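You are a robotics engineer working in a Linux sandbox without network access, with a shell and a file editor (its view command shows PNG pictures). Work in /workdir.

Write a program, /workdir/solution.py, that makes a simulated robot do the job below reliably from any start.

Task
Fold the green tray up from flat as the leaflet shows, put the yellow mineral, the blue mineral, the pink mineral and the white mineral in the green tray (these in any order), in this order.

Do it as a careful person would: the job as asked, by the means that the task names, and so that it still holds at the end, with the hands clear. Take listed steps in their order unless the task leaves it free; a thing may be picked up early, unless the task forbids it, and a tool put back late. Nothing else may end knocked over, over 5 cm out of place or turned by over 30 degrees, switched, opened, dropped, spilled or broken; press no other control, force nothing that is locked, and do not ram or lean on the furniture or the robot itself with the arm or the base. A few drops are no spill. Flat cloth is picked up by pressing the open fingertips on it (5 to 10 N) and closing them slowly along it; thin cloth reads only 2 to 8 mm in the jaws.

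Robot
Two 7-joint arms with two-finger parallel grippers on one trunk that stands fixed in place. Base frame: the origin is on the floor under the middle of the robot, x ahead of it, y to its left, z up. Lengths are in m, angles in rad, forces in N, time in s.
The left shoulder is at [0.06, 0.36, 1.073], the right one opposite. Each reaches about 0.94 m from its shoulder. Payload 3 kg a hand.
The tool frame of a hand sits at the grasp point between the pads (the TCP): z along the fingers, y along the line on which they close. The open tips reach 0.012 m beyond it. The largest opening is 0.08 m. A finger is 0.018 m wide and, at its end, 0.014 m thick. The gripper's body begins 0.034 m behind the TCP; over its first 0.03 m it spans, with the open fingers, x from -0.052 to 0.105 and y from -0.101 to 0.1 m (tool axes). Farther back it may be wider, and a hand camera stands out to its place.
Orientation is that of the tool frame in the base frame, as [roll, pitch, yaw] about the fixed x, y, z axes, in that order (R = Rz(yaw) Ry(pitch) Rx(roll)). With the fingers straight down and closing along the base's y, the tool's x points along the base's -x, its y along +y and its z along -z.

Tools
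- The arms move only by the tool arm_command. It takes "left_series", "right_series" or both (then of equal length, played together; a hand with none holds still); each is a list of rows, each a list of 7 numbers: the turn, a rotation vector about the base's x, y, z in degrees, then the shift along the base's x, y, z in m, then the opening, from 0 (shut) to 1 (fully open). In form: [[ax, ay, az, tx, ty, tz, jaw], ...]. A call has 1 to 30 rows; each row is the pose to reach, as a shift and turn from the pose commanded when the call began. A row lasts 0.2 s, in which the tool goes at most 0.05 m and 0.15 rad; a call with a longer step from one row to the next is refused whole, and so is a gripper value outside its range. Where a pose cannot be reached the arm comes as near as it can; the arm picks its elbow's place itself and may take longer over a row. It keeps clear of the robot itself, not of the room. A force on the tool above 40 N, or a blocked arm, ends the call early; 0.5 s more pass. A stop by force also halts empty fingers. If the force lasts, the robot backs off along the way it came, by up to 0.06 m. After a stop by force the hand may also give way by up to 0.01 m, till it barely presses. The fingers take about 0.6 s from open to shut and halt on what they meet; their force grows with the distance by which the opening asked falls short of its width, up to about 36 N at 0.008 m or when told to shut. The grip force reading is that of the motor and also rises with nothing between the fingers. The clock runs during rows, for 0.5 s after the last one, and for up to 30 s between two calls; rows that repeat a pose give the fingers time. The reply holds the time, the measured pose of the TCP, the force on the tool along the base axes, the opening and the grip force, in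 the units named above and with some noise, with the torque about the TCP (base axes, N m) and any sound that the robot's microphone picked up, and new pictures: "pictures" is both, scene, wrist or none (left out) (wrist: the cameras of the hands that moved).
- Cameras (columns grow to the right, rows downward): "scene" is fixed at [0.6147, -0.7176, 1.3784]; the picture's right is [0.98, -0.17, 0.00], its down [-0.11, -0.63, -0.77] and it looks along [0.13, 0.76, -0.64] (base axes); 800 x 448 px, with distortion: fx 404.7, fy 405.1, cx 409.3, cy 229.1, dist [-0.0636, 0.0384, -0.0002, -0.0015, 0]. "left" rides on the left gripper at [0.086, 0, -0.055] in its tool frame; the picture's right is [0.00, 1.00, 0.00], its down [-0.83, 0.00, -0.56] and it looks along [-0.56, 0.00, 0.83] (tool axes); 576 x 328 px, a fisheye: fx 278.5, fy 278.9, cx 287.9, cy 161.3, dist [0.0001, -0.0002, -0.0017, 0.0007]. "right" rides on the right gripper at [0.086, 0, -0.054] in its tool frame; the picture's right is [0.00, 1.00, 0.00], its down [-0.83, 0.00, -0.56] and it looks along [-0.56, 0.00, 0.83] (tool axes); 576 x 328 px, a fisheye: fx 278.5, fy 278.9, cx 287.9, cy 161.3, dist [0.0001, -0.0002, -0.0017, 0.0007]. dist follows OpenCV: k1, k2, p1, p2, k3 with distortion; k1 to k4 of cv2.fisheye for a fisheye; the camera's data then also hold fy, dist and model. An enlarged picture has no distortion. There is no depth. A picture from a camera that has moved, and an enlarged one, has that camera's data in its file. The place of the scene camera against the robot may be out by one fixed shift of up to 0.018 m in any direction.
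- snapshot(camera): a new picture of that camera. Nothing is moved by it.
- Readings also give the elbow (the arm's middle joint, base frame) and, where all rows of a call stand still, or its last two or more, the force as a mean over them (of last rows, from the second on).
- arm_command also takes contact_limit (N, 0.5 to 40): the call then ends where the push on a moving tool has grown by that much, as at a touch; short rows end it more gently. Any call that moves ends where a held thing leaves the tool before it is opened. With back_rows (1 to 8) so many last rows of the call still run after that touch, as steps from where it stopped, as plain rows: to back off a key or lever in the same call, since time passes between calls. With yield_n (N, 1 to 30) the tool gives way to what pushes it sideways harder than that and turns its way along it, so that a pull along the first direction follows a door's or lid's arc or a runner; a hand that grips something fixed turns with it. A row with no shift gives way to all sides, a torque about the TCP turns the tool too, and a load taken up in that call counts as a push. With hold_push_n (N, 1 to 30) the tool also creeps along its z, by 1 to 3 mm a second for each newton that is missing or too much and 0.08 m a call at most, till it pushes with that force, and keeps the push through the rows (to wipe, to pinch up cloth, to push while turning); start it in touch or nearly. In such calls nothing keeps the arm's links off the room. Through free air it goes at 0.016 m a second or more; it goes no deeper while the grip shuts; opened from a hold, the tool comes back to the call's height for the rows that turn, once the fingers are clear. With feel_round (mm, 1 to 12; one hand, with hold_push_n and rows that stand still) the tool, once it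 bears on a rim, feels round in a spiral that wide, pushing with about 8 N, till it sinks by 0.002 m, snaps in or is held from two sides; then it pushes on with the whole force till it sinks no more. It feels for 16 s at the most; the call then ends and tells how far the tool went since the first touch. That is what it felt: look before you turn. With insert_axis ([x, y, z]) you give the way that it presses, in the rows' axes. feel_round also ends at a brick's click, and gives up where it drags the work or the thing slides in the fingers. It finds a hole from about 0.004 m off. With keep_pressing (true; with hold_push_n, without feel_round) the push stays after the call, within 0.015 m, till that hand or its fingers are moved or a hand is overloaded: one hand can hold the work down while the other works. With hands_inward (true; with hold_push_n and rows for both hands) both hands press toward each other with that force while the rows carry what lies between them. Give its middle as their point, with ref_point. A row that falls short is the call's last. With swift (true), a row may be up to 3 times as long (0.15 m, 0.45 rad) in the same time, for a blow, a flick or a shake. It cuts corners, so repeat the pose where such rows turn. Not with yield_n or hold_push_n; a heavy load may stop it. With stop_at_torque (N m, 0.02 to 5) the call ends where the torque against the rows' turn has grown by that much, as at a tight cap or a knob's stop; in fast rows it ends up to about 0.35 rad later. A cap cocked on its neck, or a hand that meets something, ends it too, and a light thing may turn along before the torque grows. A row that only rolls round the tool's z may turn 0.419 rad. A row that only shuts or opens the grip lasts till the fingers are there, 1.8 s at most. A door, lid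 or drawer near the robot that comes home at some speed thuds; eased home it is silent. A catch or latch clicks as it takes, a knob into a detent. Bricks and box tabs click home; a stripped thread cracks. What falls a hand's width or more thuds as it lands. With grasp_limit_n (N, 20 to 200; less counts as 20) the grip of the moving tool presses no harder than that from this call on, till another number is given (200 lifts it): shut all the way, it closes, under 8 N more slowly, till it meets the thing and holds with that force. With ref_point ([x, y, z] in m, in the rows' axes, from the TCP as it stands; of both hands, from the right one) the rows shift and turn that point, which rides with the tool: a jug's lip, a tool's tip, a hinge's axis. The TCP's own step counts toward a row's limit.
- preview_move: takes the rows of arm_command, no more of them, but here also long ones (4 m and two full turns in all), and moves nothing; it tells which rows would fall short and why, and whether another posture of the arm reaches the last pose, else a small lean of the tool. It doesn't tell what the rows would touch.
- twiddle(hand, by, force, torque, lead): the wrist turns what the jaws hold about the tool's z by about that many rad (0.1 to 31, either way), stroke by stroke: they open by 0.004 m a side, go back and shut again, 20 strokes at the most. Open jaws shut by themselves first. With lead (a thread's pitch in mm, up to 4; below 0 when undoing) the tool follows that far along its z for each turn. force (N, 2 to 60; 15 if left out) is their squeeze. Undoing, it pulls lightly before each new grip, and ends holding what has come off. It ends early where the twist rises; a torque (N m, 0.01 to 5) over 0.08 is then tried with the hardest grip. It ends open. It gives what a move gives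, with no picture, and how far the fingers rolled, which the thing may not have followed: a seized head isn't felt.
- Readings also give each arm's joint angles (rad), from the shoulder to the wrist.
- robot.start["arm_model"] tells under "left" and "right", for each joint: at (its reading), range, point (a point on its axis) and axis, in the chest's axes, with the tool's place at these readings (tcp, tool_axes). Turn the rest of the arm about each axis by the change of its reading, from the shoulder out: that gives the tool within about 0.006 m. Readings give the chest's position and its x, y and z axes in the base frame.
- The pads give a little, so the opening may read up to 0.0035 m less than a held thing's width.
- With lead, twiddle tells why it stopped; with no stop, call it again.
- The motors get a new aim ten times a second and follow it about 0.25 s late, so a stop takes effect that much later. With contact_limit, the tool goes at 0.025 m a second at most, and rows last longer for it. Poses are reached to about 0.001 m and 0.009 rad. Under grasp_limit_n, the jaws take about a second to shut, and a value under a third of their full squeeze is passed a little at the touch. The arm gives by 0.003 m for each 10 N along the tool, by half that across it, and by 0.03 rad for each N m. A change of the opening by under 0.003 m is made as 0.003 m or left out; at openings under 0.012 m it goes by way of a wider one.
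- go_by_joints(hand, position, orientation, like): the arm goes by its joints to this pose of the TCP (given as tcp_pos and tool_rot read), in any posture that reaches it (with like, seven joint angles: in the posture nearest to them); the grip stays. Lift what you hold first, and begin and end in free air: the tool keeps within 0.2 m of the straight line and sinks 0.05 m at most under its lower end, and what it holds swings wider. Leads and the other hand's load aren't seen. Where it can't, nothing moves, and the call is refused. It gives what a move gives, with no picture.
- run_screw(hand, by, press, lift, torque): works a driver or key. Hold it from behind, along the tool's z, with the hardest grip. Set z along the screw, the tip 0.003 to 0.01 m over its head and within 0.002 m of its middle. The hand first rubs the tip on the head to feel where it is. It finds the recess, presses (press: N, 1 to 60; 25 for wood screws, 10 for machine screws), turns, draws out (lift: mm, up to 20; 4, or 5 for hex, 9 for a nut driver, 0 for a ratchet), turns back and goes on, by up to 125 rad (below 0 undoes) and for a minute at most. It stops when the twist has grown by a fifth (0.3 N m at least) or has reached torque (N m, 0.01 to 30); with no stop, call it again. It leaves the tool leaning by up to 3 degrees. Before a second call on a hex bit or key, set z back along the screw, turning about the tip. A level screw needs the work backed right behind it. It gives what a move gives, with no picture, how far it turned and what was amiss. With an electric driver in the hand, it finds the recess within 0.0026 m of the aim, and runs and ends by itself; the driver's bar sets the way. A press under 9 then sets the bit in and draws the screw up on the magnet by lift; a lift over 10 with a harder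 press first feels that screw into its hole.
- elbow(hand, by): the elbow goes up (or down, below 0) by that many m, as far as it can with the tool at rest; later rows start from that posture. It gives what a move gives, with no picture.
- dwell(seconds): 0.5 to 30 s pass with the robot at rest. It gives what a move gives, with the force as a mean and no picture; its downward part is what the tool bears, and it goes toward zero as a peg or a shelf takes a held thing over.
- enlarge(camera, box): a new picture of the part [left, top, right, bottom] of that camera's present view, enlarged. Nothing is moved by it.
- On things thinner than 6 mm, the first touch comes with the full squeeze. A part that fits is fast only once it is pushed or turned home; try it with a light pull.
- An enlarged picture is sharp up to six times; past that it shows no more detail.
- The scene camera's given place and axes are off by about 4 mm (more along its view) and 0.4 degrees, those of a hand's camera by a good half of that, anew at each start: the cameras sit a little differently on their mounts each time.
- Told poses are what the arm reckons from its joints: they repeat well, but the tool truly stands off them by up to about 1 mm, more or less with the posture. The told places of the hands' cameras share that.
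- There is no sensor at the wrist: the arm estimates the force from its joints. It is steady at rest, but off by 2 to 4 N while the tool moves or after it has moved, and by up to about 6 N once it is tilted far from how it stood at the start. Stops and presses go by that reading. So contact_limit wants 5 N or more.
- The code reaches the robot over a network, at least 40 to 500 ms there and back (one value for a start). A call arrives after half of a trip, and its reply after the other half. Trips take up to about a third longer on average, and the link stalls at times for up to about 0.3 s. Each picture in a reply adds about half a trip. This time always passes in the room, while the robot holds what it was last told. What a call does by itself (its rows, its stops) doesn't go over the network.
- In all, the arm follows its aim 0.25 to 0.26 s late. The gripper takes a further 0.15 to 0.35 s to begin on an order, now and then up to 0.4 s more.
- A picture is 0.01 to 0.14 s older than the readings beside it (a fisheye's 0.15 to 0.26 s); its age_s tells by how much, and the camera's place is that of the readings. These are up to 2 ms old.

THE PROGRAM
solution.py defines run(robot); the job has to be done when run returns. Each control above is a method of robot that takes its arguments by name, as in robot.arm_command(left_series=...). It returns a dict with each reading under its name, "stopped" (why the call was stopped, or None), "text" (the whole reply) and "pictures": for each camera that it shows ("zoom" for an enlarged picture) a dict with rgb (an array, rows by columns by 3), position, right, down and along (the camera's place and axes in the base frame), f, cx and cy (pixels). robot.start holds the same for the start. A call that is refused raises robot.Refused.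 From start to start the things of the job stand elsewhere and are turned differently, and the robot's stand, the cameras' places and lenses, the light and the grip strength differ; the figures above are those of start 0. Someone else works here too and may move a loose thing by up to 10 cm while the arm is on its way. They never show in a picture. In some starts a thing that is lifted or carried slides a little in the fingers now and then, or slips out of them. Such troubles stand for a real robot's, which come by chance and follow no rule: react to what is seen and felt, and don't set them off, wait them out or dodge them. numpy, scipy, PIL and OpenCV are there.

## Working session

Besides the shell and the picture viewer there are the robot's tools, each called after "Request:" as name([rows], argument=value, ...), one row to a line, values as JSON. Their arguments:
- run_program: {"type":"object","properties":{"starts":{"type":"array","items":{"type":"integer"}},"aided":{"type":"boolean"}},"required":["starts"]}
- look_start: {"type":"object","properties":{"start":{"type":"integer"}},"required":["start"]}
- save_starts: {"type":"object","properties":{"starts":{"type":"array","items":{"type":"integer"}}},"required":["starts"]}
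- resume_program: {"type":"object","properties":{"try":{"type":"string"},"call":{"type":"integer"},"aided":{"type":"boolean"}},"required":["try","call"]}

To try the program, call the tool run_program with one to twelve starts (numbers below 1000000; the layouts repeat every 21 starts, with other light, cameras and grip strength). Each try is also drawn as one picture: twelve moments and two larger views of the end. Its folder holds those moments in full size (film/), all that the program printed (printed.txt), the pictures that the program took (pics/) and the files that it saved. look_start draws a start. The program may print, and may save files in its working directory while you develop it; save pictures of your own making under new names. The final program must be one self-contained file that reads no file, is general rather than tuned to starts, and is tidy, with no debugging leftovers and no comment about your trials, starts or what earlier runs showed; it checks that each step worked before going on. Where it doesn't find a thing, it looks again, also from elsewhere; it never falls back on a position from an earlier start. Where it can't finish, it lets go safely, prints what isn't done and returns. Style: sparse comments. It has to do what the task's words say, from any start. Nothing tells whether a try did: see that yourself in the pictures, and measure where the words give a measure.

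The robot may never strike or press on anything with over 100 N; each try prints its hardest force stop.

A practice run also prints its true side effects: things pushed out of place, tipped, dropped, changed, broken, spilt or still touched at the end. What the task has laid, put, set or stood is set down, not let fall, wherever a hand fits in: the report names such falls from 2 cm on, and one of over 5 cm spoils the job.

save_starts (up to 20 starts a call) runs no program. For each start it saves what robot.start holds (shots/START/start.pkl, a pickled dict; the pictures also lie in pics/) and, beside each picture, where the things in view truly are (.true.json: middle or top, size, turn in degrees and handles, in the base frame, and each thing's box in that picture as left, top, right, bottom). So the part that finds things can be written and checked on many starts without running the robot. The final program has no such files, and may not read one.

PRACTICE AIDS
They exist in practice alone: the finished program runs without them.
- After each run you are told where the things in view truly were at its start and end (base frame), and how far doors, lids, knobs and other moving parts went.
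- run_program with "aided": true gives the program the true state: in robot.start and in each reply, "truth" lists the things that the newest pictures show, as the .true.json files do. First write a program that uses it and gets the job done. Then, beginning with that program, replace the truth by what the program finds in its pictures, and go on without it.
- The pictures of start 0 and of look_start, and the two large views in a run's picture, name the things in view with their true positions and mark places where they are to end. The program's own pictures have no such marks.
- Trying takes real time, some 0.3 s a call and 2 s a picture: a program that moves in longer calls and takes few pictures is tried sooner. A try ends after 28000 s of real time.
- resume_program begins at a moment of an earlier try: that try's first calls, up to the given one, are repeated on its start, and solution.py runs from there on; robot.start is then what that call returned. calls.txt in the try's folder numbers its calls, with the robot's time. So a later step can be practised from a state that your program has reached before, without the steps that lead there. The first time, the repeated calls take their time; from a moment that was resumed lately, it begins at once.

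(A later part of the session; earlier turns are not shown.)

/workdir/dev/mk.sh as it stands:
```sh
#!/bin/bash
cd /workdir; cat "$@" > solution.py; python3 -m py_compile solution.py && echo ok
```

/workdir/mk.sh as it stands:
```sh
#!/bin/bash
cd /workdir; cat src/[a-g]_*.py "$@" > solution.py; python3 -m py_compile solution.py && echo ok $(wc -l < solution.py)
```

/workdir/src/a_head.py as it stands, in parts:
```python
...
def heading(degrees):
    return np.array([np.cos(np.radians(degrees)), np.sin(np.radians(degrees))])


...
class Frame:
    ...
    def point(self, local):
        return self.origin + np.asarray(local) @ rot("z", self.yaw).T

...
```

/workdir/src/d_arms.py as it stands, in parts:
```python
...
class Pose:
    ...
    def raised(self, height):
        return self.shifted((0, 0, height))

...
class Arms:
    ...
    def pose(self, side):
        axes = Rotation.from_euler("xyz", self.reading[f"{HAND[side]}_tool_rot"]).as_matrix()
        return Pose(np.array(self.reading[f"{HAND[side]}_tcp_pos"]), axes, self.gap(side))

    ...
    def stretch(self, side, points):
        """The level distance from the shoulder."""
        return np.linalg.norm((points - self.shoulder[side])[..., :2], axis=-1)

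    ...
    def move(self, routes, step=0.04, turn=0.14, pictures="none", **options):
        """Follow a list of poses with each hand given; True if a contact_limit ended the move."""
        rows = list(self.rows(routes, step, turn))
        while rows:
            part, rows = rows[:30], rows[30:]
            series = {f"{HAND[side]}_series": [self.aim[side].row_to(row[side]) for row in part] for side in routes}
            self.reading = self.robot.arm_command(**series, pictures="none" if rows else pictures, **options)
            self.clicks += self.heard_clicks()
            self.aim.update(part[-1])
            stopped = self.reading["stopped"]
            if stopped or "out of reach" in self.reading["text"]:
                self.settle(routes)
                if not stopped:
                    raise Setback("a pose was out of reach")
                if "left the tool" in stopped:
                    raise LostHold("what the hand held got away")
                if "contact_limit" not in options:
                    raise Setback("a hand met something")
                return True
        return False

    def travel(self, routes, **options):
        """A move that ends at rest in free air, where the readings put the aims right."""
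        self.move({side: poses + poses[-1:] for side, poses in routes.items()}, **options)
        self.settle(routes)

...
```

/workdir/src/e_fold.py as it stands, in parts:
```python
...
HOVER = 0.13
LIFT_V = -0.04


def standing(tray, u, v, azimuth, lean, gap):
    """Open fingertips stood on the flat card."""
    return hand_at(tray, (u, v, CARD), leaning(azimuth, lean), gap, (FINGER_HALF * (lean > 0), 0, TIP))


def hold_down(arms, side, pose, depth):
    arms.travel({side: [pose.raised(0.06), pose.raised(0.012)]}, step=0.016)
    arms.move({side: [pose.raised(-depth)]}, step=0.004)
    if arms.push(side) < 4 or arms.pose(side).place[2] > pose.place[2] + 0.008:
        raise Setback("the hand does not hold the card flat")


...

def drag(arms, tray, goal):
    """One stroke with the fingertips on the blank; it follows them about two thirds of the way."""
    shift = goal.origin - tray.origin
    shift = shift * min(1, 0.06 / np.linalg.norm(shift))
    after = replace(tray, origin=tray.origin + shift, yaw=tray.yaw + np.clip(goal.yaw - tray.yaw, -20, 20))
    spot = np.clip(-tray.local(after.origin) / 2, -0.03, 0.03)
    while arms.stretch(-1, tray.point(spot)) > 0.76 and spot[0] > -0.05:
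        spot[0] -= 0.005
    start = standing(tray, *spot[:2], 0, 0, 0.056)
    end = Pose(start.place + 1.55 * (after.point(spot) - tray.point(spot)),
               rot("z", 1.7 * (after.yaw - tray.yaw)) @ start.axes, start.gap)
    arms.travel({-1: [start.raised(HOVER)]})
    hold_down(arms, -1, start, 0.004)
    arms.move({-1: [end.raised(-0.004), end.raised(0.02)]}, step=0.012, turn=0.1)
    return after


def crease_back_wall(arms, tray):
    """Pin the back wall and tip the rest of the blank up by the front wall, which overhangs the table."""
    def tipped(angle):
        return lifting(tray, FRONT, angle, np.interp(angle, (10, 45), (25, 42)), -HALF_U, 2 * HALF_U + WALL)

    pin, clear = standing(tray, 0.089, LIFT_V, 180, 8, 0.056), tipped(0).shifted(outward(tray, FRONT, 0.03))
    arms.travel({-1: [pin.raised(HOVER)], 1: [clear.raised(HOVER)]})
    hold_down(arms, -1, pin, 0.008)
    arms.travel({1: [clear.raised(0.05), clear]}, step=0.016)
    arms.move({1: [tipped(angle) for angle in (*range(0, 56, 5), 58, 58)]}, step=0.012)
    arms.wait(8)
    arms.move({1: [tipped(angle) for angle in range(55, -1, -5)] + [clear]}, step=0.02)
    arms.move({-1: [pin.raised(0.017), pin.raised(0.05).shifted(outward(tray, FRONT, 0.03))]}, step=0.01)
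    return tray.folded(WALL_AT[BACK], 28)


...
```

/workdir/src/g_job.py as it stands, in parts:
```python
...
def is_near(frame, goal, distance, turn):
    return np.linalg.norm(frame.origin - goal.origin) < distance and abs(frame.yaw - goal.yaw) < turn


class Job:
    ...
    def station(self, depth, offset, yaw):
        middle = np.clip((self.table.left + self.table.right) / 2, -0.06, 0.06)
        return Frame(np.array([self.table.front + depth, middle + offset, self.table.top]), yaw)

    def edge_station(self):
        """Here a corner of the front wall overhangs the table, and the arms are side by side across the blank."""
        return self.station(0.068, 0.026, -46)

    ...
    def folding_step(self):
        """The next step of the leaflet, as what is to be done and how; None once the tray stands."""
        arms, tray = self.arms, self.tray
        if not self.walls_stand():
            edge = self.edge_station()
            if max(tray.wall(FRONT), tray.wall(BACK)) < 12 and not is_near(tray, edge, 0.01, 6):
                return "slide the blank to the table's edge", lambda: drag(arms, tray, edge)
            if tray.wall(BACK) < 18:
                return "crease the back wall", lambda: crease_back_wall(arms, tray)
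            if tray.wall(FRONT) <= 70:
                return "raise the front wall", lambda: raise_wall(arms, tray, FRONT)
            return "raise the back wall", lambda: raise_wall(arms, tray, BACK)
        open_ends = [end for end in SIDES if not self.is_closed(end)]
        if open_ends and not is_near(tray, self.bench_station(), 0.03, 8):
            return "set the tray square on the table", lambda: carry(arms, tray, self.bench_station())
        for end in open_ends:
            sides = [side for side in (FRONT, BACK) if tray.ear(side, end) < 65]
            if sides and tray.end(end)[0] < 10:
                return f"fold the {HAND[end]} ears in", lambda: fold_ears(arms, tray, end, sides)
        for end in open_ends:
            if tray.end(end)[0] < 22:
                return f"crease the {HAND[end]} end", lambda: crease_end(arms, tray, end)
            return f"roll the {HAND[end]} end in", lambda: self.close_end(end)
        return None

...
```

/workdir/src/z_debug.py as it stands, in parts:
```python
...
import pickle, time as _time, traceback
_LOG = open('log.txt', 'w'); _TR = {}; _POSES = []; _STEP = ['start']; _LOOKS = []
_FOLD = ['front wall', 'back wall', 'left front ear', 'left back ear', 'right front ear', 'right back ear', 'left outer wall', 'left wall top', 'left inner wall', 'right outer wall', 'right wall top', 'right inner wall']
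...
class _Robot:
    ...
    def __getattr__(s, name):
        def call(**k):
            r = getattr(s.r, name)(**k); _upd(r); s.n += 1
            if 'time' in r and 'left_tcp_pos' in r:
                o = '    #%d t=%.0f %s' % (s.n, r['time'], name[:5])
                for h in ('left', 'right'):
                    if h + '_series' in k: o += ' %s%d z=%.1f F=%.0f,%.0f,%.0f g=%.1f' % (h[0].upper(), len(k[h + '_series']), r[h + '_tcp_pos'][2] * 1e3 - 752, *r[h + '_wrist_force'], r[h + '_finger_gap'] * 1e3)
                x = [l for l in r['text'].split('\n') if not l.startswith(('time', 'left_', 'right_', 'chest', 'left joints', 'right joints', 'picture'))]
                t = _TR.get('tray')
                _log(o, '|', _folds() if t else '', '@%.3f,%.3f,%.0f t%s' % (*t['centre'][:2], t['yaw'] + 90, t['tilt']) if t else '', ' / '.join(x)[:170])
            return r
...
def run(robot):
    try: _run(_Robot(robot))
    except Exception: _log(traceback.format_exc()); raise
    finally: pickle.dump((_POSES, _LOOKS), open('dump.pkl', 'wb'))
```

```bash
cd /workdir; cut -c1-260 runs/040_start16/log.txt | head -120
```

```text
    #1 t=2 arm_c L5 z=302.9 F=-1,-0,0 g=80.1 R5 z=303.4 F=0,2,0 g=80.1 |   0   -   0   -   0   0   0   0   0   0   0   0 @0.737,-0.031,-5 t0 
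    #2 t=5 arm_c R9 z=130.9 F=1,1,-0 g=55.9 |   0  -0   0   0   0   0   0   0   -   0   0   - @0.737,-0.031,-5 t0 
    #3 t=8 arm_c R11 z=21.5 F=1,1,1 g=55.9 |   0  -0   0   0   0   0   0   0   -   0   0   - @0.737,-0.031,-5 t0 
    #4 t=11 arm_c R23 z=3.3 F=0,0,2 g=55.9 |   0  -0   0   0   0   0   0  -0   -   0  -0   - @0.737,-0.031,-5 t0 stopped in row 11 (right hand): the force on the tool changed by as much as was asked; the commanded pose now lies on the row's line, as far along 
    #5 t=12 arm_c R3 z=51.2 F=1,1,-0 g=55.9 |   0  -0   0   0   0   0   0  -0   -   0  -0   - @0.737,-0.031,-5 t0 
    #6 t=16 arm_c L12 z=303.2 F=-3,-1,-0 g=80.1 R12 z=303.9 F=1,2,-1 g=79.7 |   0   -   0   -   0   0   0  -0  -0   0  -0  -0 @0.737,-0.031,-5 t0 
    #7 t=19 arm_c L11 z=218.3 F=0,1,-2 g=80.1 R11 z=303.4 F=0,3,-0 g=79.7 |   0  -0   0   0   0   0   0  -0  -0   0   -   - @0.737,-0.031,-5 t0 
    #8 t=23 arm_c L14 z=165.3 F=-2,0,1 g=80.1 R14 z=303.0 F=0,2,0 g=79.7 |   0  -0   0   -   0   0   0  -0   -   0  -0  -0 @0.737,-0.031,-5 t0 
    #9 t=26 arm_c L11 z=303.5 F=-2,-0,1 g=80.1 R11 z=218.1 F=0,0,-0 g=79.7 |   0  -0   0   0   0   0   0   -   -   0  -0  -0 @0.737,-0.031,-5 t0 
    #10 t=30 arm_c L14 z=303.0 F=-1,-0,1 g=80.1 R14 z=164.1 F=1,0,0 g=79.7 |   0  -0   0   0   0   -   0  -0  -0   0  -0   - @0.737,-0.031,-5 t0 
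    #11 t=36 arm_c L10 z=303.3 F=-0,-0,2 g=80.1 R10 z=304.0 F=2,3,-1 g=79.7 |   0   -   0   -   0   0   0  -0  -0   0  -0  -0 @0.737,-0.031,-5 t0 
LOOK views=2 cpu=0.6 0.7374,-0.0295,-5.1 est   0   0   0   0   0   0   0   0   0   0   0   0
     err 0.4,1.5,-0.1 true   0   -   0   -   0   0   0  -0  -0   0  -0  -0  y(0.653,0.226|2 t0) b(0.813,0.250|3 t0) p(0.601,-0.314|2 t0) w(0.789,-0.344|5 t0)
TABLE Table(top=np.float64(0.7403), front=np.float64(0.5149045235407996), right=np.float64(-0.4598017102786574), left=np.float64(0.3821982897213431)) {1: [1.65, 1.44, -0.83, 0.03, -0.12, -0.0], -1: [0.61, -0.51, -3.43, 0.03, -0.05, -0.18]}
STEP move the yellow mineral aside after call 11 {}
    #12 t=39 arm_c L7 z=91.0 F=-1,0,1 g=80.1 |   0  -0   0   0   0   -   0  -0  -0   -  -0  -0 @0.737,-0.031,-5 t0 
AIM yellow 1 [0.6553 0.2258 0.7403] -30 -30.0 [2.3 1.8] -2.0
    #13 t=41 arm_c L5 z=55.8 F=1,0,-0 g=65.6 |   0  -0   0   0   0   -   0  -0  -0   -  -0  -0 @0.737,-0.031,-5 t0 
    #14 t=44 arm_c L11 z=5.7 F=0,0,1 g=65.6 |   0  -0   0   0   0   -   0  -0  -0   -  -0  -0 @0.737,-0.031,-5 t0 
    #15 t=46 arm_c L3 z=6.0 F=-0,1,1 g=37.7 |   0  -0   0   0   0   -   0  -0  -0   -  -0  -0 @0.737,-0.031,-5 t0 
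    #16 t=48 arm_c L6 z=70.3 F=-1,1,-2 g=37.7 |   0  -0   0   0   0   -   0  -0  -0   -  -0  -0 @0.737,-0.031,-5 t0 
    #17 t=49 arm_c L6 z=70.6 F=-1,-0,-1 g=37.7 |   0  -0   0   0   0   -   0  -0  -0   -   -  -0 @0.737,-0.031,-5 t0 
    #18 t=53 arm_c L14 z=5.9 F=-0,1,1 g=37.6 |   0  -0   0   0   0   -   0  -0  -0   -  -0  -0 @0.737,-0.031,-5 t0 
    #19 t=55 arm_c L3 z=4.9 F=0,0,-0 g=49.6 |   0  -0   0   0   0   -   0  -0  -0   -  -0  -0 @0.737,-0.031,-5 t0 
    #20 t=56 arm_c L5 z=74.3 F=1,1,-1 g=49.6 |   0  -0   0   0   0   -   0  -0  -0   -   -  -0 @0.737,-0.031,-5 t0 
    #21 t=59 arm_c L9 z=303.4 F=0,-2,-1 g=79.6 R9 z=302.9 F=1,1,-1 g=79.7 |   0   -   0   -   0   0   0  -0  -0   0  -0  -0 @0.737,-0.031,-5 t0 
LOOK views=2 cpu=0.5 0.7375,-0.0301,-5.0 est   0   0   0   0   0   0   0   0   0   0   0   0
     err 0.5,0.9,0.0 true   0   -   0   -   0   0   0  -0  -0   0  -0  -0  y(0.719,0.230|2 t0) b(0.813,0.250|3 t0) p(0.601,-0.314|2 t0) w(0.789,-0.344|5 t0)
STEP move the pink mineral aside after call 21 {}
    #22 t=62 arm_c R7 z=91.0 F=1,-0,-0 g=79.7 |   0   -   0   -   0   0   0  -0  -0   0  -0  -0 @0.737,-0.031,-5 t0 
AIM pink -1 [ 0.6033 -0.3155  0.7403] -24 -24.0 [1.3 0.5] 0.0
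    #23 t=64 arm_c R4 z=56.1 F=-2,2,-1 g=65.6 |   0  -0   0   -   0   0   -  -0  -0   0  -0  -0 @0.737,-0.031,-5 t0 
    #24 t=67 arm_c R11 z=6.0 F=1,-0,2 g=65.6 |   0  -0   0   -   0   0   -  -0  -0   0  -0  -0 @0.737,-0.031,-5 t0 
    #25 t=69 arm_c R3 z=5.9 F=1,-0,2 g=37.1 |   0  -0   0   -   0   0   -  -0  -0   0  -0  -0 @0.737,-0.031,-5 t0 
    #26 t=71 arm_c R6 z=70.7 F=0,3,-2 g=37.1 |   0  -0   0   -   0   0   -  -0  -0   0  -0  -0 @0.737,-0.031,-5 t0 
    #27 t=73 arm_c R7 z=70.7 F=0,-0,1 g=37.1 |   0   -   0   -   0   0   0  -0  -0   0  -0  -0 @0.737,-0.031,-5 t0 
    #28 t=77 arm_c R14 z=5.5 F=1,0,0 g=37.1 |   -  -0   0   -   0   0   0  -0  -0   0  -0  -0 @0.737,-0.031,-5 t0 stopped in row 14 (right hand): the force on the tool changed by as much as was asked; the commanded pose now lies on the row's line, as far along
    #29 t=78 arm_c R3 z=5.5 F=1,0,0 g=49.1 |   -  -0   0   -   0   0   0  -0  -0   0  -0  -0 @0.737,-0.031,-5 t0 
    #30 t=80 arm_c R5 z=75.7 F=2,3,-2 g=49.1 |   0   -   0   -   0   0   0  -0  -0   0  -0  -0 @0.737,-0.031,-5 t0 
    #31 t=83 arm_c L10 z=303.4 F=0,-1,-2 g=79.6 R10 z=304.4 F=1,0,-0 g=80.1 |   0   -   0   -   0   0   0  -0  -0   0  -0  -0 @0.737,-0.031,-5 t0 
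LOOK views=2 cpu=0.5 0.7368,-0.0287,-4.9 est   0   0   0   0   0   0   0   0   0   0   0   0
     err -0.2,2.3,0.1 true   0   -   0   -   0   0   0  -0  -0   0  -0  -0  y(0.717,0.232|3 t0) b(0.813,0.252|4 t0) p(0.717,-0.392|4 t0) w(0.789,-0.342|7 t0)
STEP slide the blank to the table's edge after call 31 {}
    #32 t=86 arm_c R9 z=130.8 F=0,2,-1 g=55.9 |   0  -0   0   0   0   0   0  -0   -   0  -0   - @0.737,-0.031,-5 t0 
    #33 t=88 arm_c R9 z=16.8 F=-1,1,1 g=55.9 |   0  -0   0   0   0   0   0  -0   -   0  -0   - @0.737,-0.031,-5 t0 
    #34 t=90 arm_c R5 z=3.2 F=0,3,7 g=55.9 |   0   0   0   0   0   0   0  -0   -   0  -0   - @0.737,-0.030,-5 t0 
    #35 t=92 arm_c R10 z=3.3 F=1,1,3 g=56.1 |   0   0   0   0   0   0   0  -0   -   0  -0   - @0.682,-0.024,-17 t0 stops so far: 1, the hardest at 40 N / stopped in row 8 (right hand): the force on the tool passed its limit at 40 N (the readings are from after
    #36 t=94 arm_c R3 z=3.3 F=2,1,1 g=71.1 |   0   0   0   0   0   0   0  -0   -   0  -0   - @0.682,-0.025,-17 t0 stops so far: 1, the hardest at 40 N
    #37 t=96 arm_c R5 z=63.7 F=1,0,-1 g=71.1 |   0   0   0   0   0   0   0  -0   -   0  -0   - @0.682,-0.025,-17 t0 stops so far: 1, the hardest at 40 N
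    #38 t=99 arm_c L11 z=303.3 F=-1,-1,0 g=79.6 R11 z=303.8 F=2,1,0 g=80.1 |   0   -   0   -   0   0   0  -0  -0   0  -0  -0 @0.682,-0.025,-17 t0 stops so far: 1, the hardest at 40 N
LOOK views=2 cpu=0.5 0.6827,-0.0243,-17.0 est   0   0   0   0   0   0   0   0   0   0   0   0
     err 0.7,0.7,-0.0 true   0   -   0   -   0   0   0  -0  -0   0  -0  -0  y(0.719,0.230|2 t0) b(0.813,0.250|3 t0) p(0.717,-0.394|2 t0) w(0.789,-0.344|5 t0)
STEP slide the blank to the table's edge after call 38 {}
    #39 t=102 arm_c R9 z=132.5 F=-0,0,-0 g=56.3 |   0   0   0   0   -   0   0  -0  -0   0  -0   - @0.682,-0.025,-17 t0 stops so far: 1, the hardest at 40 N
    #40 t=105 arm_c R9 z=15.8 F=0,1,1 g=56.3 |   0   0   0   0   0   0   0  -0   -   0  -0   - @0.682,-0.025,-17 t0 stops so far: 1, the hardest at 40 N
    #41 t=107 arm_c R5 z=3.2 F=-3,-1,8 g=56.3 |   0   0   0   0   0   0   0  -0   -   0  -0   - @0.683,-0.025,-17 t0 stops so far: 1, the hardest at 40 N
    #42 t=110 arm_c R11 z=23.7 F=0,2,-1 g=56.3 |   0   0   0   0   0   0   0  -0   -   0   0   - @0.603,-0.015,-34 t0 stops so far: 1, the hardest at 40 N
    #43 t=113 arm_c L11 z=303.5 F=-1,-0,-0 g=79.6 R11 z=303.2 F=1,0,-1 g=80.1 |   0   0   0   -   -   0   0  -0  -0   0   0   0 @0.603,-0.015,-34 t0 stops so far: 1, the hardest at 40 N
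LOOK views=2 cpu=0.5 0.6038,-0.0135,-34.1 est   0   0   0   0   0   0   0   0   0   0   0   0
     err 0.8,1.5,-0.1 true   0   0   0   -   -   0   0  -0  -0   0   0   0  y(0.717,0.232|3 t0) b(0.813,0.250|3 t0) p(0.717,-0.392|4 t0) w(0.789,-0.344|5 t0)
STEP slide the blank to the table's edge after call 43 {}
    #44 t=116 arm_c R9 z=133.0 F=2,1,-0 g=55.9 |   0   0   0   0   0   0   0  -0   -   0   0   - @0.603,-0.015,-34 t0 stops so far: 1, the hardest at 40 N
    #45 t=119 arm_c R9 z=16.0 F=-0,2,2 g=55.9 |   0   0   0   0   0   0   0  -0   -   0   0   - @0.603,-0.015,-34 t0 stops so far: 1, the hardest at 40 N
    #46 t=120 arm_c R5 z=3.3 F=3,2,7 g=56.1 |   0   0   0   0   0   0   0  -0   -   0   0   - @0.603,-0.015,-34 t0 stops so far: 1, the hardest at 40 N
    #47 t=122 arm_c R6 z=23.0 F=1,1,-2 g=55.9 |   0   0   0   0   0   0   0  -0   -   0   0   - @0.576,-0.011,-41 t0 stops so far: 1, the hardest at 40 N
    #48 t=125 arm_c L12 z=303.3 F=-2,2,-1 g=79.6 R12 z=303.5 F=2,1,-2 g=80.1 |   0   0   0   -   -   0   0  -0  -0   0   0   0 @0.576,-0.011,-41 t0 stops so far: 1, the hardest at 40 N
LOOK views=2 cpu=0.5 0.5760,-0.0088,-40.7 est   0   0   0   0   0   0   0   0   0   0   0   0
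     err -0.0,2.2,0.3 true   0   0   0   -   -   0   0  -0  -0   0   0   0  y(0.719,0.232|3 t0) b(0.813,0.250|3 t0) p(0.719,-0.390|5 t0) w(0.791,-0.340|8 t0)
STEP crease the back wall after call 48 {}
    #49 t=131 arm_c L19 z=101.5 F=-0,-0,-1 g=7.7 R19 z=133.5 F=1,1,-1 g=57.0 |   0   0   0   0   0   0   0   -   -   0   0   0 @0.576,-0.011,-41 t0 stops so far: 1, the hardest at 40 N
    #50 t=133 arm_c R9 z=16.8 F=1,-0,2 g=57.0 |   0   0   0   0   0   0   0   -   -   0   0   0 @0.576,-0.011,-41 t0 stops so far: 1, the hardest at 40 N
    #51 t=135 arm_c R6 z=4.0 F=-4,-2,17 g=57.1 |   0  -0   0   0   0   0   0   -   -   0   0   0 @0.577,-0.010,-41 t0 stops so far: 1, the hardest at 40 N
    #52 t=138 arm_c L10 z=-27.7 F=1,-0,0 g=7.7 |   0  -0   0   0   0   0   0   -   -   0   0   0 @0.577,-0.010,-41 t0 stops so far: 1, the hardest at 40 N
    #53 t=144 arm_c L27 z=118.2 F=-0,1,-1 g=7.7 |   4  50   0   0   0   0   0   -   -   0   0   0 @0.594,-0.025,-41 t51 left hand out of reach, approached as far as the arm can: row 25 (row 25: the arm would meet the other arm; short by 0.009 m and 0.0 rad) / 
    #54 t=145 arm_c L3 z=118.3 F=-0,1,-1 g=22.8 |   4  50   0   0   0   0   0   -   -   0   0   0 @0.594,-0.025,-41 t51 stops so far: 1, the hardest at 40 N
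    #55 t=147 arm_c L5 z=162.2 F=2,-0,-1 g=22.8 |   1  17   -   0   0   0   1  -0   -   1   0   0 @0.579,-0.012,-41 t17 stops so far: 1, the hardest at 40 N
    #56 t=149 arm_c R3 z=4.4 F=0,0,2 g=71.7 |   1  17   -   0   0   0   1  -0   -   1   0   0 @0.576,-0.016,-41 t17 stops so far: 1, the hardest at 40 N
    #57 t=151 arm_c R5 z=56.6 F=0,1,-2 g=72.1 |   1  18   -   0   0   0   1  -0   -   1  -0  -0 @0.574,-0.018,-41 t0 stops so far: 1, the hardest at 40 N
    #58 t=156 arm_c L22 z=302.8 F=-1,-0,-1 g=79.6 R22 z=303.3 F=1,1,-1 g=78.0 |   1  18  -0   -   -   0   1  -0  -0   1  -0  -0 @0.574,-0.018,-41 t0 stops so far: 1, the hardest at 40 N
LOOK views=2 cpu=0.5 0.5746,-0.0166,-41.2 est   0  19   0   0   0   0   0   0   0   0   0   0
     err 0.6,1.4,-0.2 true   1  18  -0   -   -   0   1  -0  -0   1  -0  -0  y(0.717,0.230|2 t0) b(0.813,0.250|3 t0) p(0.717,-0.392|4 t0) w(0.787,-0.344|6 t0)
STEP raise the front wall after call 58 {}
    #59 t=162 arm_c L19 z=102.4 F=0,-1,0 g=7.7 R19 z=134.2 F=1,1,1 g=57.0 |   1  18  -0   0   0   0   1  -0   -   1  -0   - @0.574,-0.018,-41 t0 stops so far: 1, the hardest at 40 N
    #60 t=164 arm_c R9 z=15.8 F=2,-0,1 g=57.0 |   1  18  -0   0   0   0   1  -0   -   1  -0   - @0.574,-0.018,-41 t0 stops so far: 1, the hardest at 40 N
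    #61 t=166 arm_c R6 z=3.8 F=-7,-4,23 g=56.8 |   1  18  -0   0   0   0   1  -0   -   1  -0   - @0.575,-0.017,-41 t0 stops so far: 1, the hardest at 40 N
    #62 t=169 arm_c L11 z=-28.2 F=-1,-2,-1 g=7.7 |   1  18  -0   0   0   0   1  -0   -   1  -0   - @0.575,-0.017,-41 t0 stops so far: 1, the hardest at 40 N
    #63 t=174 arm_c L26 z=28.3 F=-6,2,-3 g=7.7 |  61  18  -0   0   0   0   1  -0   -   1  -0   - @0.576,-0.017,-41 t0 left hand out of reach, approached as far as the arm can: row 17 (row 17: the arm would meet the other arm; short by 0.003 m and 0.0 rad) / st
    #64 t=176 arm_c L3 z=27.9 F=-5,3,-2 g=22.4 |  60  18  -0   0   0   0   1  -0   -   1  -0   - @0.577,-0.017,-41 t0 stops so far: 1, the hardest at 40 N
    #65 t=177 arm_c L5 z=34.2 F=-2,2,-5 g=22.8 |  61  18  -0   0   0   0   1  -0   -   1  -0   - @0.577,-0.017,-41 t0 left hand out of reach, approached as far as the arm can: row 1 (row 1: the arm would meet the other arm; short by 0.005 m and 0.0 rad) / stop
    #66 t=180 arm_c R3 z=7.7 F=2,3,1 g=72.1 |  40  19  -0   0   0   0   1  -0   -   1  -0   - @0.586,-0.025,-41 t4 stops so far: 1, the hardest at 40 N
    #67 t=182 arm_c R5 z=53.8 F=-0,1,-1 g=72.1 |  32  19  -0   0  -0   0   0  -0   -   0  -0   - @0.587,-0.029,-40 t0 stops so far: 1, the hardest at 40 N
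    #68 t=187 arm_c L22 z=304.1 F=-1,1,0 g=79.6 R22 z=303.6 F=0,-1,-2 g=78.0 |  32  19  -0   -   -   0   0  -0  -0   0  -0  -0 @0.587,-0.029,-40 t0 stops so far: 1, the hardest at 40 N
LOOK views=2 cpu=0.6 0.5870,-0.0277,-40.0 est  32  19   0   0   0   0   0   0   0   0   0   0
     err -0.0,1.3,-0.0 true  32  19  -0   -   -   0   0  -0  -0   0  -0  -0  y(0.717,0.230|2 t0) b(0.813,0.250|3 t0) p(0.717,-0.392|4 t0) w(0.791,-0.344|4 t0)
STEP raise the front wall after call 68 {}
    #69 t=192 arm_c L19 z=131.9 F=-1,0,0 g=8.0 R19 z=134.2 F=-0,0,1 g=57.0 |  32  19  -0   0  -0   0   0  -0   -   0  -0   - @0.587,-0.029,-40 t0 stops so far: 1, the hardest at 40 N
    #70 t=194 arm_c R9 z=16.4 F=1,-0,0 g=57.0 |  32  19  -0   0  -0   0   0  -0   -   0  -0   - @0.587,-0.029,-40 t0 stops so far: 1, the hardest at 40 N
    #71 t=196 arm_c R6 z=4.1 F=-6,-3,22 g=57.5 |  32  19  -0   0  -0   0   0  -0   -   0  -0   - @0.587,-0.029,-40 t0 stops so far: 1, the hardest at 40 N
    #72 t=199 arm_c L11 z=1.3 F=-1,1,1 g=8.0 |  32  19  -0   0  -0   0   0  -0   -   0  -0   - @0.587,-0.028,-40 t0 stops so far: 1, the hardest at 40 N
    #73 t=203 arm_c L27 z=35.5 F=-4,3,-1 g=8.0 |  90  19  -0   0  -0   0   0  -0   -   0  -0   - @0.589,-0.029,-40 t0 left hand out of reach, approached as far as the arm can: row 17 (row 17: the arm would meet the other arm; short by 0.004 m and 0.0 rad) / st
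    #74 t=206 arm_c L3 z=36.3 F=-3,2,-1 g=23.0 |  90  19  -0   0  -0   0   0  -0   -   0  -0   - @0.589,-0.029,-40 t0 stops so far: 1, the hardest at 40 N
    #75 t=207 arm_c L5 z=68.0 F=2,1,-3 g=23.0 |  48  19  -0   0  -0   0   0  -0   -   0  -0   - @0.589,-0.029,-40 t0 left hand out of reach, approached as far as the arm can: row 4 (row 4: the arm would meet the other arm; short by 0.012 m and 0.0 rad) / stops
    #76 t=209 arm_c R3 z=4.3 F=0,0,2 g=72.1 |  48  19  -0   0  -0   0   0  -0   -   0  -0   - @0.588,-0.029,-40 t0 stops so far: 1, the hardest at 40 N
    #77 t=211 arm_c R5 z=53.9 F=0,2,-1 g=72.1 |  48  19  -0   0  -0   0   0  -0   -   0  -0   - @0.588,-0.029,-40 t0 stops so far: 1, the hardest at 40 N
    #78 t=216 arm_c L22 z=303.5 F=-2,0,-1 g=80.1 R22 z=303.5 F=2,2,-1 g=78.0 |  48  19  -0   -   -   0   0  -0  -0   0  -0  -0 @0.588,-0.029,-40 t0 stops so far: 1, the hardest at 40 N
LOOK views=2 cpu=0.7 0.5874,-0.0278,-39.8 est  47  15   0   0   0   0   0   0   0   0   0   0
     err -0.6,1.2,0.2 true  48  19  -0   -   -   0   0  -0  -0   0  -0  -0  y(0.717,0.232|3 t0) b(0.811,0.252|6 t0) p(0.717,-0.392|4 t0) w(0.789,-0.344|5 t0)
STEP crease the back wall after call 78 {}
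    #79 t=222 arm_c L19 z=101.5 F=0,1,0 g=8.0 R19 z=134.4 F=0,0,-0 g=56.1 |  48  19  -0   0  -0   0   0   -   -   0  -0  -0 @0.588,-0.029,-40 t0 stops so far: 1, the hardest at 40 N
    #80 t=224 arm_c R9 z=15.9 F=2,0,1 g=56.1 |  48  19  -0   0  -0   0   0   -   -   0  -0  -0 @0.588,-0.029,-40 t0 stops so far: 1, the hardest at 40 N
    #81 t=226 arm_c R5 z=4.2 F=-6,-3,19 g=56.1 |  48  19  -0   0  -0   0   1   -   -   2  -0  -0 @0.591,-0.031,-40 t19 stops so far: 1, the hardest at 40 N
    #82 t=229 arm_c L10 z=-28.0 F=-1,-2,1 g=8.0 |  48  19  -0   0  -0   0   1   -   -   2  -0  -0 @0.591,-0.031,-40 t19 stops so far: 1, the hardest at 40 N
    #83 t=234 arm_c L27 z=121.4 F=-1,-1,-0 g=8.0 |  48  21  -0   0  -0   0   1   -   -   2  -0  -0 @0.592,-0.031,-40 t21 left hand out of reach, approached as far as the arm can: row 25 (row 25: the arm would meet the other arm; short by 0.004 m and 0.0 rad) /
    #84 t=236 arm_c L3 z=120.9 F=-0,-0,-0 g=23.0 |  48  21  -0   0  -0   0   1   -   -   2  -0  -0 @0.592,-0.031,-40 t21 stops so far: 1, the hardest at 40 N
    #85 t=238 arm_c L5 z=165.9 F=0,-1,0 g=23.0 |  48  21  -0   0  -0   0   1   -   -   2  -0  -0 @0.592,-0.031,-40 t21 stops so far: 1, the hardest at 40 N
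    #86 t=240 arm_c R3 z=4.5 F=1,-0,4 g=70.9 |  48  20  -0   0  -0   0   1   -   -   1  -0  -0 @0.590,-0.036,-41 t21 stops so far: 1, the hardest at 40 N
    #87 t=242 arm_c R5 z=56.2 F=2,1,-1 g=71.1 |  48  20   -   0  -0   0   1  -0   -   1  -0  -0 @0.587,-0.036,-40 t0 stops so far: 1, the hardest at 40 N
    #88 t=248 arm_c L22 z=302.6 F=-2,-1,-1 g=80.1 R22 z=303.8 F=1,3,0 g=80.1 |  48  20  -0   -   -   0   1  -0  -0   1  -0  -0 @0.587,-0.036,-40 t0 stops so far: 1, the hardest at 40 N
LOOK views=2 cpu=0.6 0.5874,-0.0347,-39.8 est  48  19   0   0   0   0   0   0   0   0   0   0
     err 0.4,1.3,0.2 true  48  20  -0   -   -   0   1  -0  -0   1  -0  -0  y(0.717,0.230|2 t0) b(0.813,0.250|3 t0) p(0.717,-0.392|4 t0) w(0.789,-0.344|5 t0)
```

```bash
cd /workdir; cut -c1-230 runs/029_start16/printed.txt | head -12; grep -l "meet the other" runs/*/printed.txt; tail -8 runs/029_start16/solution.py | cut -c1-200; ls runs/040_start16/film | head -20; grep "#53\|#73" runs/040_start16/log.txt | cut -c1-400
```

```text
[F] t=96.2 L e=-2.2,-0.7,4.1 F=-8,-1,7 g=8.2 | F=140.6 B=23.8 LFe=-12.3 RFe=-12.3 @0.583,-0.015 -44 t0
[B] t=123.8 R e=3.4,0.2,5.1 F=7,-1,8 g=7.1 | F=83.9 B=141.3 LBe=-13.7 RBe=-13.7 @0.584,-0.016 -44 t0
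[walls] t=138.3 L e=-1.4,0.5,-0.6 F=-0,-1,-2 g=55.4 R e=0.5,-0.4,0.8 F=-2,0,0 g=7.1 | F=83.9 B=84.8 LBe=-7.4 RBe=-7.4 @0.584,-0.016 -44 t0
[pinch] t=146.9 L e=-1.3,-0.8,-0.2 F=-1,0,-0 g=2.7 | F=81.2 B=84.7 LBe=-7.4 RBe=-7.4 @0.584,-0.014 -44 t0
[carried] t=149.8 L e=-0.8,-0.9,-0.3 F=-0,-0,-0 g=2.7 | F=75.0 B=84.7 LBe=-7.4 RBe=-7.4 @0.619,-0.038 0 t5
F=80.7 B=84.7 RBe=-7.4 @0.619,-0.038 0 t0
[ear] t=168.7 R e=-0.5,-0.7,1.2 F=2,-1,1 g=0.0 | F=86.7 B=84.6 RFe=164.2 LBe=-7.4 @0.621,-0.039 1 t0
[ear] t=192.5 R e=-0.9,0.4,0.8 F=0,1,-1 g=0.0 | F=86.5 B=80.9 RFe=98.3 LBe=-7.4 RBe=152.7 @0.621,-0.039 0 t0
[ears] t=207.7 L e=-1.5,0.6,-0.3 F=-1,1,0 g=67.7 | F=84.1 B=78.8 RFe=98.3 LBe=-7.4 RBe=90.5 @0.62,-0.039 0 t0
[ear] t=224.2 L e=-1.2,0.5,-0.1 F=-0,1,-1 g=0.0 | F=84.8 B=78.8 LFe=162.6 RFe=98.3 RBe=90.5 @0.622,-0.038 0 t0
[ear] t=247.9 L e=-1.7,0.7,0.2 F=-3,-0,0 g=0.0 | F=84.7 B=84.8 LFe=96.7 RFe=98.3 LBe=154.9 RBe=90.5 @0.622,-0.038 0 t0
[ears] t=263.6 R e=0.3,0.2,0.6 F=1,-0,-1 g=67.8 | F=84.3 B=84.8 LFe=96.7 RFe=98.3 LBe=92.4 RBe=90.5 @0.622,-0.038 0 t0
runs/017_start16/printed.txt
runs/018_start16/printed.txt
runs/019_start16/printed.txt
runs/023_start16/printed.txt
runs/024_start16/printed.txt
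runs/026_start16/printed.txt
runs/028_start16/printed.txt
        b.go(**{w:[at(p) for p in range(0,156,5)]},v=0.008,tag='ear'); b.r.dwell(seconds=10)
        b.go(**{w:[at(p) for p in range(140,59,-20)]+[at(60,0,0.09)]},v=0.015)
    b.go(**{h:stand(T,0,-sv*0.045,0.1,-az,0,0.85)},tag='ears')
def job(robot,b):
    walls(b); move(b,Frame([0.62,-0.04,0.74],0)); ears(b,-1); ears(b,1)
    T=true_frame(b)
    b.go(left=finger(T,0,0.2,0.2,-90,12,1),right=finger(T,0,-0.2,0.2,90,12,1),pictures='both')
    crease(b,1); roll(b,1)
00_0s.png
01_19s.png
02_44s.png
03_62s.png
04_83s.png
05_102s.png
06_131s.png
07_156s.png
08_187s.png
09_224s.png
10_268s.png
11_307s.png
    #53 t=144 arm_c L27 z=118.2 F=-0,1,-1 g=7.7 |   4  50   0   0   0   0   0   -   -   0   0   0 @0.594,-0.025,-41 t51 left hand out of reach, approached as far as the arm can: row 25 (row 25: the arm would meet the other arm; short by 0.009 m and 0.0 rad) / stops so far: 1, the hardest a
    #73 t=203 arm_c L27 z=35.5 F=-4,3,-1 g=8.0 |  90  19  -0   0  -0   0   0  -0   -   0  -0   - @0.589,-0.029,-40 t0 left hand out of reach, approached as far as the arm can: row 17 (row 17: the arm would meet the other arm; short by 0.004 m and 0.0 rad) / stops so far: 1, the hardest a
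```

View /workdir/runs/040_start16/film.png

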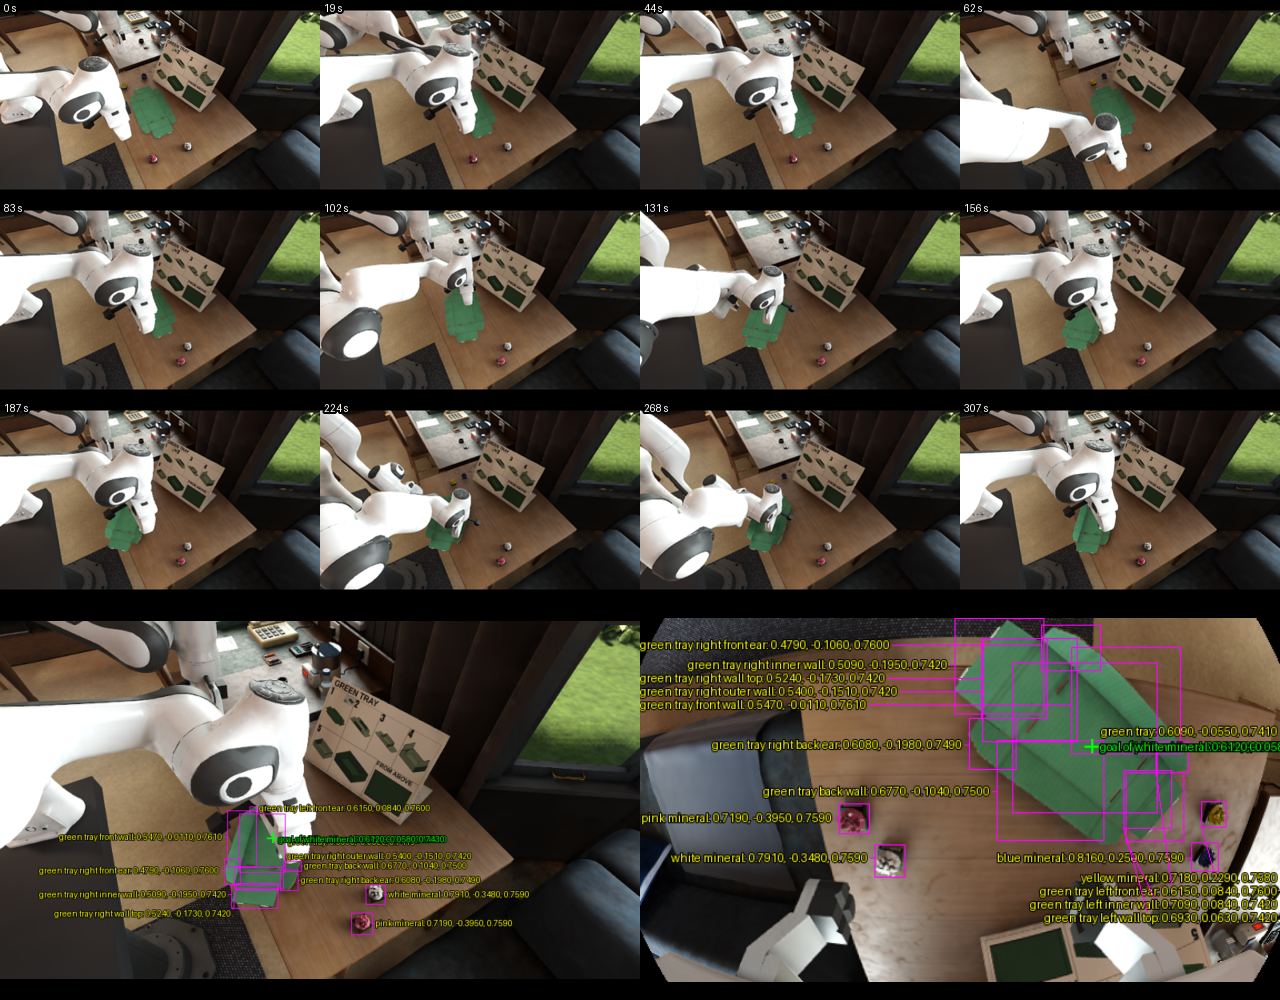

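```bash
cd /workdir; python3 - <<'E'
s=open('src/e_fold.py').read()
a=s.index('def drag'); b=s.index('def crease_back_wall')
s=s[:a]+'''def drag(arms, tray, goal):
    """One stroke with the fingertips on the blank. It turns with them only as it slides, so the stroke weaves."""
    shift, turn = goal.origin - tray.origin, goal.yaw - tray.yaw
    share = 1 / max(1, np.linalg.norm(shift) / 0.09, abs(turn) / 35)
    shift, turn = share * shift, share * turn
    spot = np.zeros(3)
    while arms.stretch(-1, tray.point(spot)) > 0.76 and spot[0] > -0.03:
        spot[0] -= 0.005
    legs = 4 * int(np.ceil(abs(turn) / 18 + 0.01))
    sway = np.sqrt(max((turn / TURN_PER_METRE) ** 2 - shift @ shift, 0)) / legs
    across = np.array([*heading(np.degrees(np.arctan2(shift[1], shift[0])) + 90), 0])
    way = [replace(tray, origin=tray.origin + shift * leg / legs + across * sway * heading(90 * leg)[1],
                   yaw=tray.yaw + turn * leg / legs) for leg in range(legs + 1)]
    poses = [standing(place, *spot[:2], 0, 0, 0.066) for place in way]
    arms.travel({-1: [poses[0].raised(HOVER)]})
    hold_down(arms, -1, poses[0], 0.004)
    arms.move({-1: [pose.raised(-0.004) for pose in (*poses[1:], poses[-1])] + [poses[-1].raised(0.02)]}, step=0.006)
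    return way[-1]


'''+s[b:]
s=s.replace("LIFT_V = -0.04\n","LIFT_V = -0.055\nTURN_PER_METRE = 230\n")
open('src/e_fold.py','w').write(s)
s=open('src/g_job.py').read()
s=s.replace("self.station(0.068, 0.026, -46)","self.station(0.066, 0.026, -55)").replace("is_near(tray, edge, 0.01, 6)","is_near(tray, edge, 0.008, 4)")
open('src/g_job.py','w').write(s)
s=open('src/z_debug.py').read()
s=s.replace("                o = '    #%d","                _JOINTS.append((s.n, r['left_joint angles'], r['right_joint angles'], r['left_elbow'], r['right_elbow']))\n                o = '    #%d").replace("_LOOKS = []","_LOOKS = []; _JOINTS = []").replace("(_POSES, _LOOKS)","(_POSES, _LOOKS, _JOINTS)")
s=s.replace("'right joints', 'picture'))]","'right joints', 'picture', 'stops so far'))]").replace("' / '.join(x)[:170])","' / '.join(x).replace('hand out of reach, approached as far as the arm can', 'REACH').replace('the force on the tool ', '')[:120])")
open('src/z_debug.py','w').write(s)
E
cat > lg.py <<'E'
#!/usr/bin/env python3
import sys,re,glob
# lg.py RUNGLOB [from_call to_call]
for d in sorted(glob.glob('/workdir/runs/'+sys.argv[1]+'*')):
    L=open(d+'/log.txt').read().split('\n'); print('==',d.split('/')[-1])
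    if len(sys.argv)>2:
        a,b=int(sys.argv[2]),int(sys.argv[3]); n=0
        for l in L:
            m=re.match(r'\s+#(\d+)',l)
            if m: n=int(m.group(1))
            if a<=n<=b: print(re.sub(r' +',' ',l.replace(' -0 ',' 0 ').replace(' -0 ',' 0 ').replace('arm_c ',''))[:230])
        continue
    o=''
    for i,l in enumerate(L):
        if l.startswith('STEP'):
            if o: print(o)
            o=re.sub(r' after call (\d+).*',r' #\1',l[5:]).replace('the ','').replace(' mineral','').replace("slide blank to table's edge",'slide')
        elif l.startswith('AIM'): o+=' aim'+l[l.index(']')+1:]
        elif l.startswith('LOOK'):
            m=re.match(r'LOOK views=(\d+) cpu=\S+ (\S+) est (.*)',l); est=[int(x) for x in m.group(3).split()[:12]]
            x,y,yaw=map(float,m.group(2).split(','))
            o+=' > %.3f,%.3f,%.0f'%(x,y,yaw)+(' V'+m.group(1) if m.group(1)!='2' else '')
            tr=None
            if i+1<len(L) and L[i+1].lstrip().startswith('err'):
                w=L[i+1].split(); tr=w[3:15]; e=[abs(float(v)) for v in w[1].split(',')]
                if max(e)>2.5: o+=' ERR'+w[1]
                for mm in re.finditer(r'(\w)\([^|]*\|(\d+) t(\d+)\)',L[i+1]):
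                    if int(mm.group(2))>15 or int(mm.group(3))>5: o+=' %s:e%s,t%s'%mm.groups()
            names='F B LF LB RF RB Lo Lt Li Ro Rt Ri'.split()
            cur={n:(e,tr[k] if tr else '-') for k,(n,e) in enumerate(zip(names,est))}
            prev=globals().get('prev') if 'TABLE' not in L[min(i+1,len(L)-1)]+L[min(i+2,len(L)-1)] else None
            for n,(e,t) in cur.items():
                pe,pt=prev[n] if prev else (0,'0')
                if abs(e-pe)>6 or (t!='-' and (abs(int(t)-e)>10 or (pt!='-' and abs(int(t)-int(pt))>6))): o+=' %s=%d'%(n,e)+('/'+t if t!='-' else '')
            prev=cur
        elif l.startswith('TABLE'): o='top,front,right,left='+','.join('%.4f'%float(v) for v in re.findall(r'float64\(([-\d.e]+)\)',l))+o
        elif re.match(r'\s+#',l):
            n=l.split()[0]
            if 'REACH' in l: o+=' [%s %s]'%(n,l[l.index('REACH')-6:][:100])
            if 'passed its limit' in l: o+=' [%s 40N]'%n
            if 'left the tool' in l: o+=' [%s lost]'%n
            if 'blocked' in l: o+=' [%s blocked]'%n
            if 'heard' in l: o+=' [%s %s]'%(n,l[l.index('heard')+7:][:30])
        elif l.startswith(('Traceback','  File')) or 'Error' in l: print(l)
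    print(o)
E
chmod +x lg.py; sh mk.sh src/z_debug.py
```

```text
ok 1224
```

Request:
run_program(starts=[2], aided=true)

```text
start 2: the program ran to its end; ended at 406 s after 147 calls; force stops 1, the hardest at 40 N; side effects: none; picture: runs/041_start2/film.png
truly, at the start (base frame, m): green tray middle [0.693, -0.039, 0.741], turned -54.0 degrees; yellow mineral middle [0.628, 0.283, 0.758], turned -55.0 degrees; green tray inside top [0.696, -0.036, 0.743], turned -54.0 degrees; blue mineral middle [0.854, 0.174, 0.759], turned -137.0 degrees; pink mineral middle [0.648, -0.35, 0.759], turned -105.0 degrees; white mineral middle [0.752, -0.311, 0.759], turned -91.0 degrees; green tray right front ear middle [0.694, -0.183, 0.741], turned to 0.0 degrees (shut 90.0, open 0.0); green tray left inner wall middle [0.591, 0.1, 0.741], turned to 0.0 degrees (shut 90.0, open 0.0); green tray front wall middle [0.624, -0.089, 0.741], turned to 0.0 degrees (shut 90.0, open 0.0); green tray left wall top middle [0.607, 0.078, 0.741], turned to 0.0 degrees (shut 90.0, open 0.0); green tray left back ear middle [0.692, 0.105, 0.741], turned to 0.0 degrees (shut 90.0, open 0.0); green tray left outer wall middle [0.623, 0.056, 0.741], turned to 0.0 degrees (shut 90.0, open 0.0); green tray left front ear middle [0.556, 0.006, 0.741], turned to 0.0 degrees (shut 90.0, open 0.0); green tray right outer wall middle [0.763, -0.133, 0.741], turned to 0.0 degrees (shut 90.0, open 0.0); green tray right wall top middle [0.779, -0.155, 0.741], turned to 0.0 degrees (shut 90.0, open 0.0); green tray back wall middle [0.762, 0.012, 0.741], turned to -0.0 degrees (shut 90.0, open 0.0)
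truly, at the end (base frame, m): green tray middle [0.573, -0.027, 0.741], turned -142.0 degrees; yellow mineral middle [0.72, 0.283, 0.758], turned -91.0 degrees; green tray inside top [0.576, -0.03, 0.743], turned -142.0 degrees; blue mineral middle [0.804, 0.17, 0.759], turned -177.0 degrees; pink mineral middle [0.722, -0.386, 0.759], turned -91.0 degrees; white mineral middle [0.752, -0.311, 0.759], turned -91.0 degrees; green tray left front ear middle [0.62, 0.103, 0.76], turned to -0.0 degrees (shut 90.0, open 0.0); green tray right back ear middle [0.532, -0.164, 0.749], turned to 0.0 degrees (shut 90.0, open 0.0); green tray front wall middle [0.527, 0.033, 0.761], turned to 54.0 degrees (shut 90.0, open 0.0); green tray back wall middle [0.625, -0.094, 0.75], turned to 19.7 degrees (shut 90.0, open 0.0); green tray left wall top middle [0.688, 0.061, 0.742], turned to -0.0 degrees (shut 90.0, open 0.0); green tray left outer wall middle [0.666, 0.045, 0.742], turned to 0.5 degrees (shut 90.0, open 0.0); green tray left inner wall middle [0.709, 0.078, 0.742], turned to -0.0 degrees (shut 90.0, open 0.0); green tray right outer wall middle [0.48, -0.099, 0.742], turned to 0.8 degrees (shut 90.0, open 0.0); green tray right wall top middle [0.459, -0.116, 0.742], turned to -0.0 degrees (shut 90.0, open 0.0); green tray right inner wall middle [0.437, -0.132, 0.743], turned to -0.0 degrees (shut 90.0, open 0.0)
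truly, parts that move: green tray right front ear turns from 90 (shut) to 0 (open) degrees: 0 at the start, 0 to 0 on the way, -0 at the end; green tray left inner wall turns from 90 (shut) to 0 (open) degrees: 0 at the start, 0 to 0 on the way, -0 at the end; green tray front wall turns from 90 (shut) to 0 (open) degrees: 0 at the start, 0 to 95.3 on the way, 54 at the end; green tray left wall top turns from 90 (shut) to 0 (open) degrees: 0 at the start, 0 to 0 on the way, -0 at the end; green tray left back ear turns from 90 (shut) to 0 (open) degrees: 0 at the start, 0 to 0 on the way, 0 at the end; green tray left outer wall turns from 90 (shut) to 0 (open) degrees: 0 at the start, 0 to 0.6 on the way, 0.5 at the end; green tray left front ear turns from 90 (shut) to 0 (open) degrees: 0 at the start, 0 to 0 on the way, -0 at the end; green tray right outer wall turns from 90 (shut) to 0 (open) degrees: 0 at the start, 0 to 2.5 on the way, 0.8 at the end
Trying to slide the blank to the table's edge: a hand met something.
Trying to crease the back wall: a pose was out of reach.
Trying to crease the back wall: a pose was out of reach.
Trying to raise the front wall: a pose was out of reach.
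Trying to raise the front wall: a pose was out of reach.
Trying to raise the front wall: a pose was out of reach.
Trying to raise the front wall: a pose was out of reach.
Not done: cannot raise the front wall.
```

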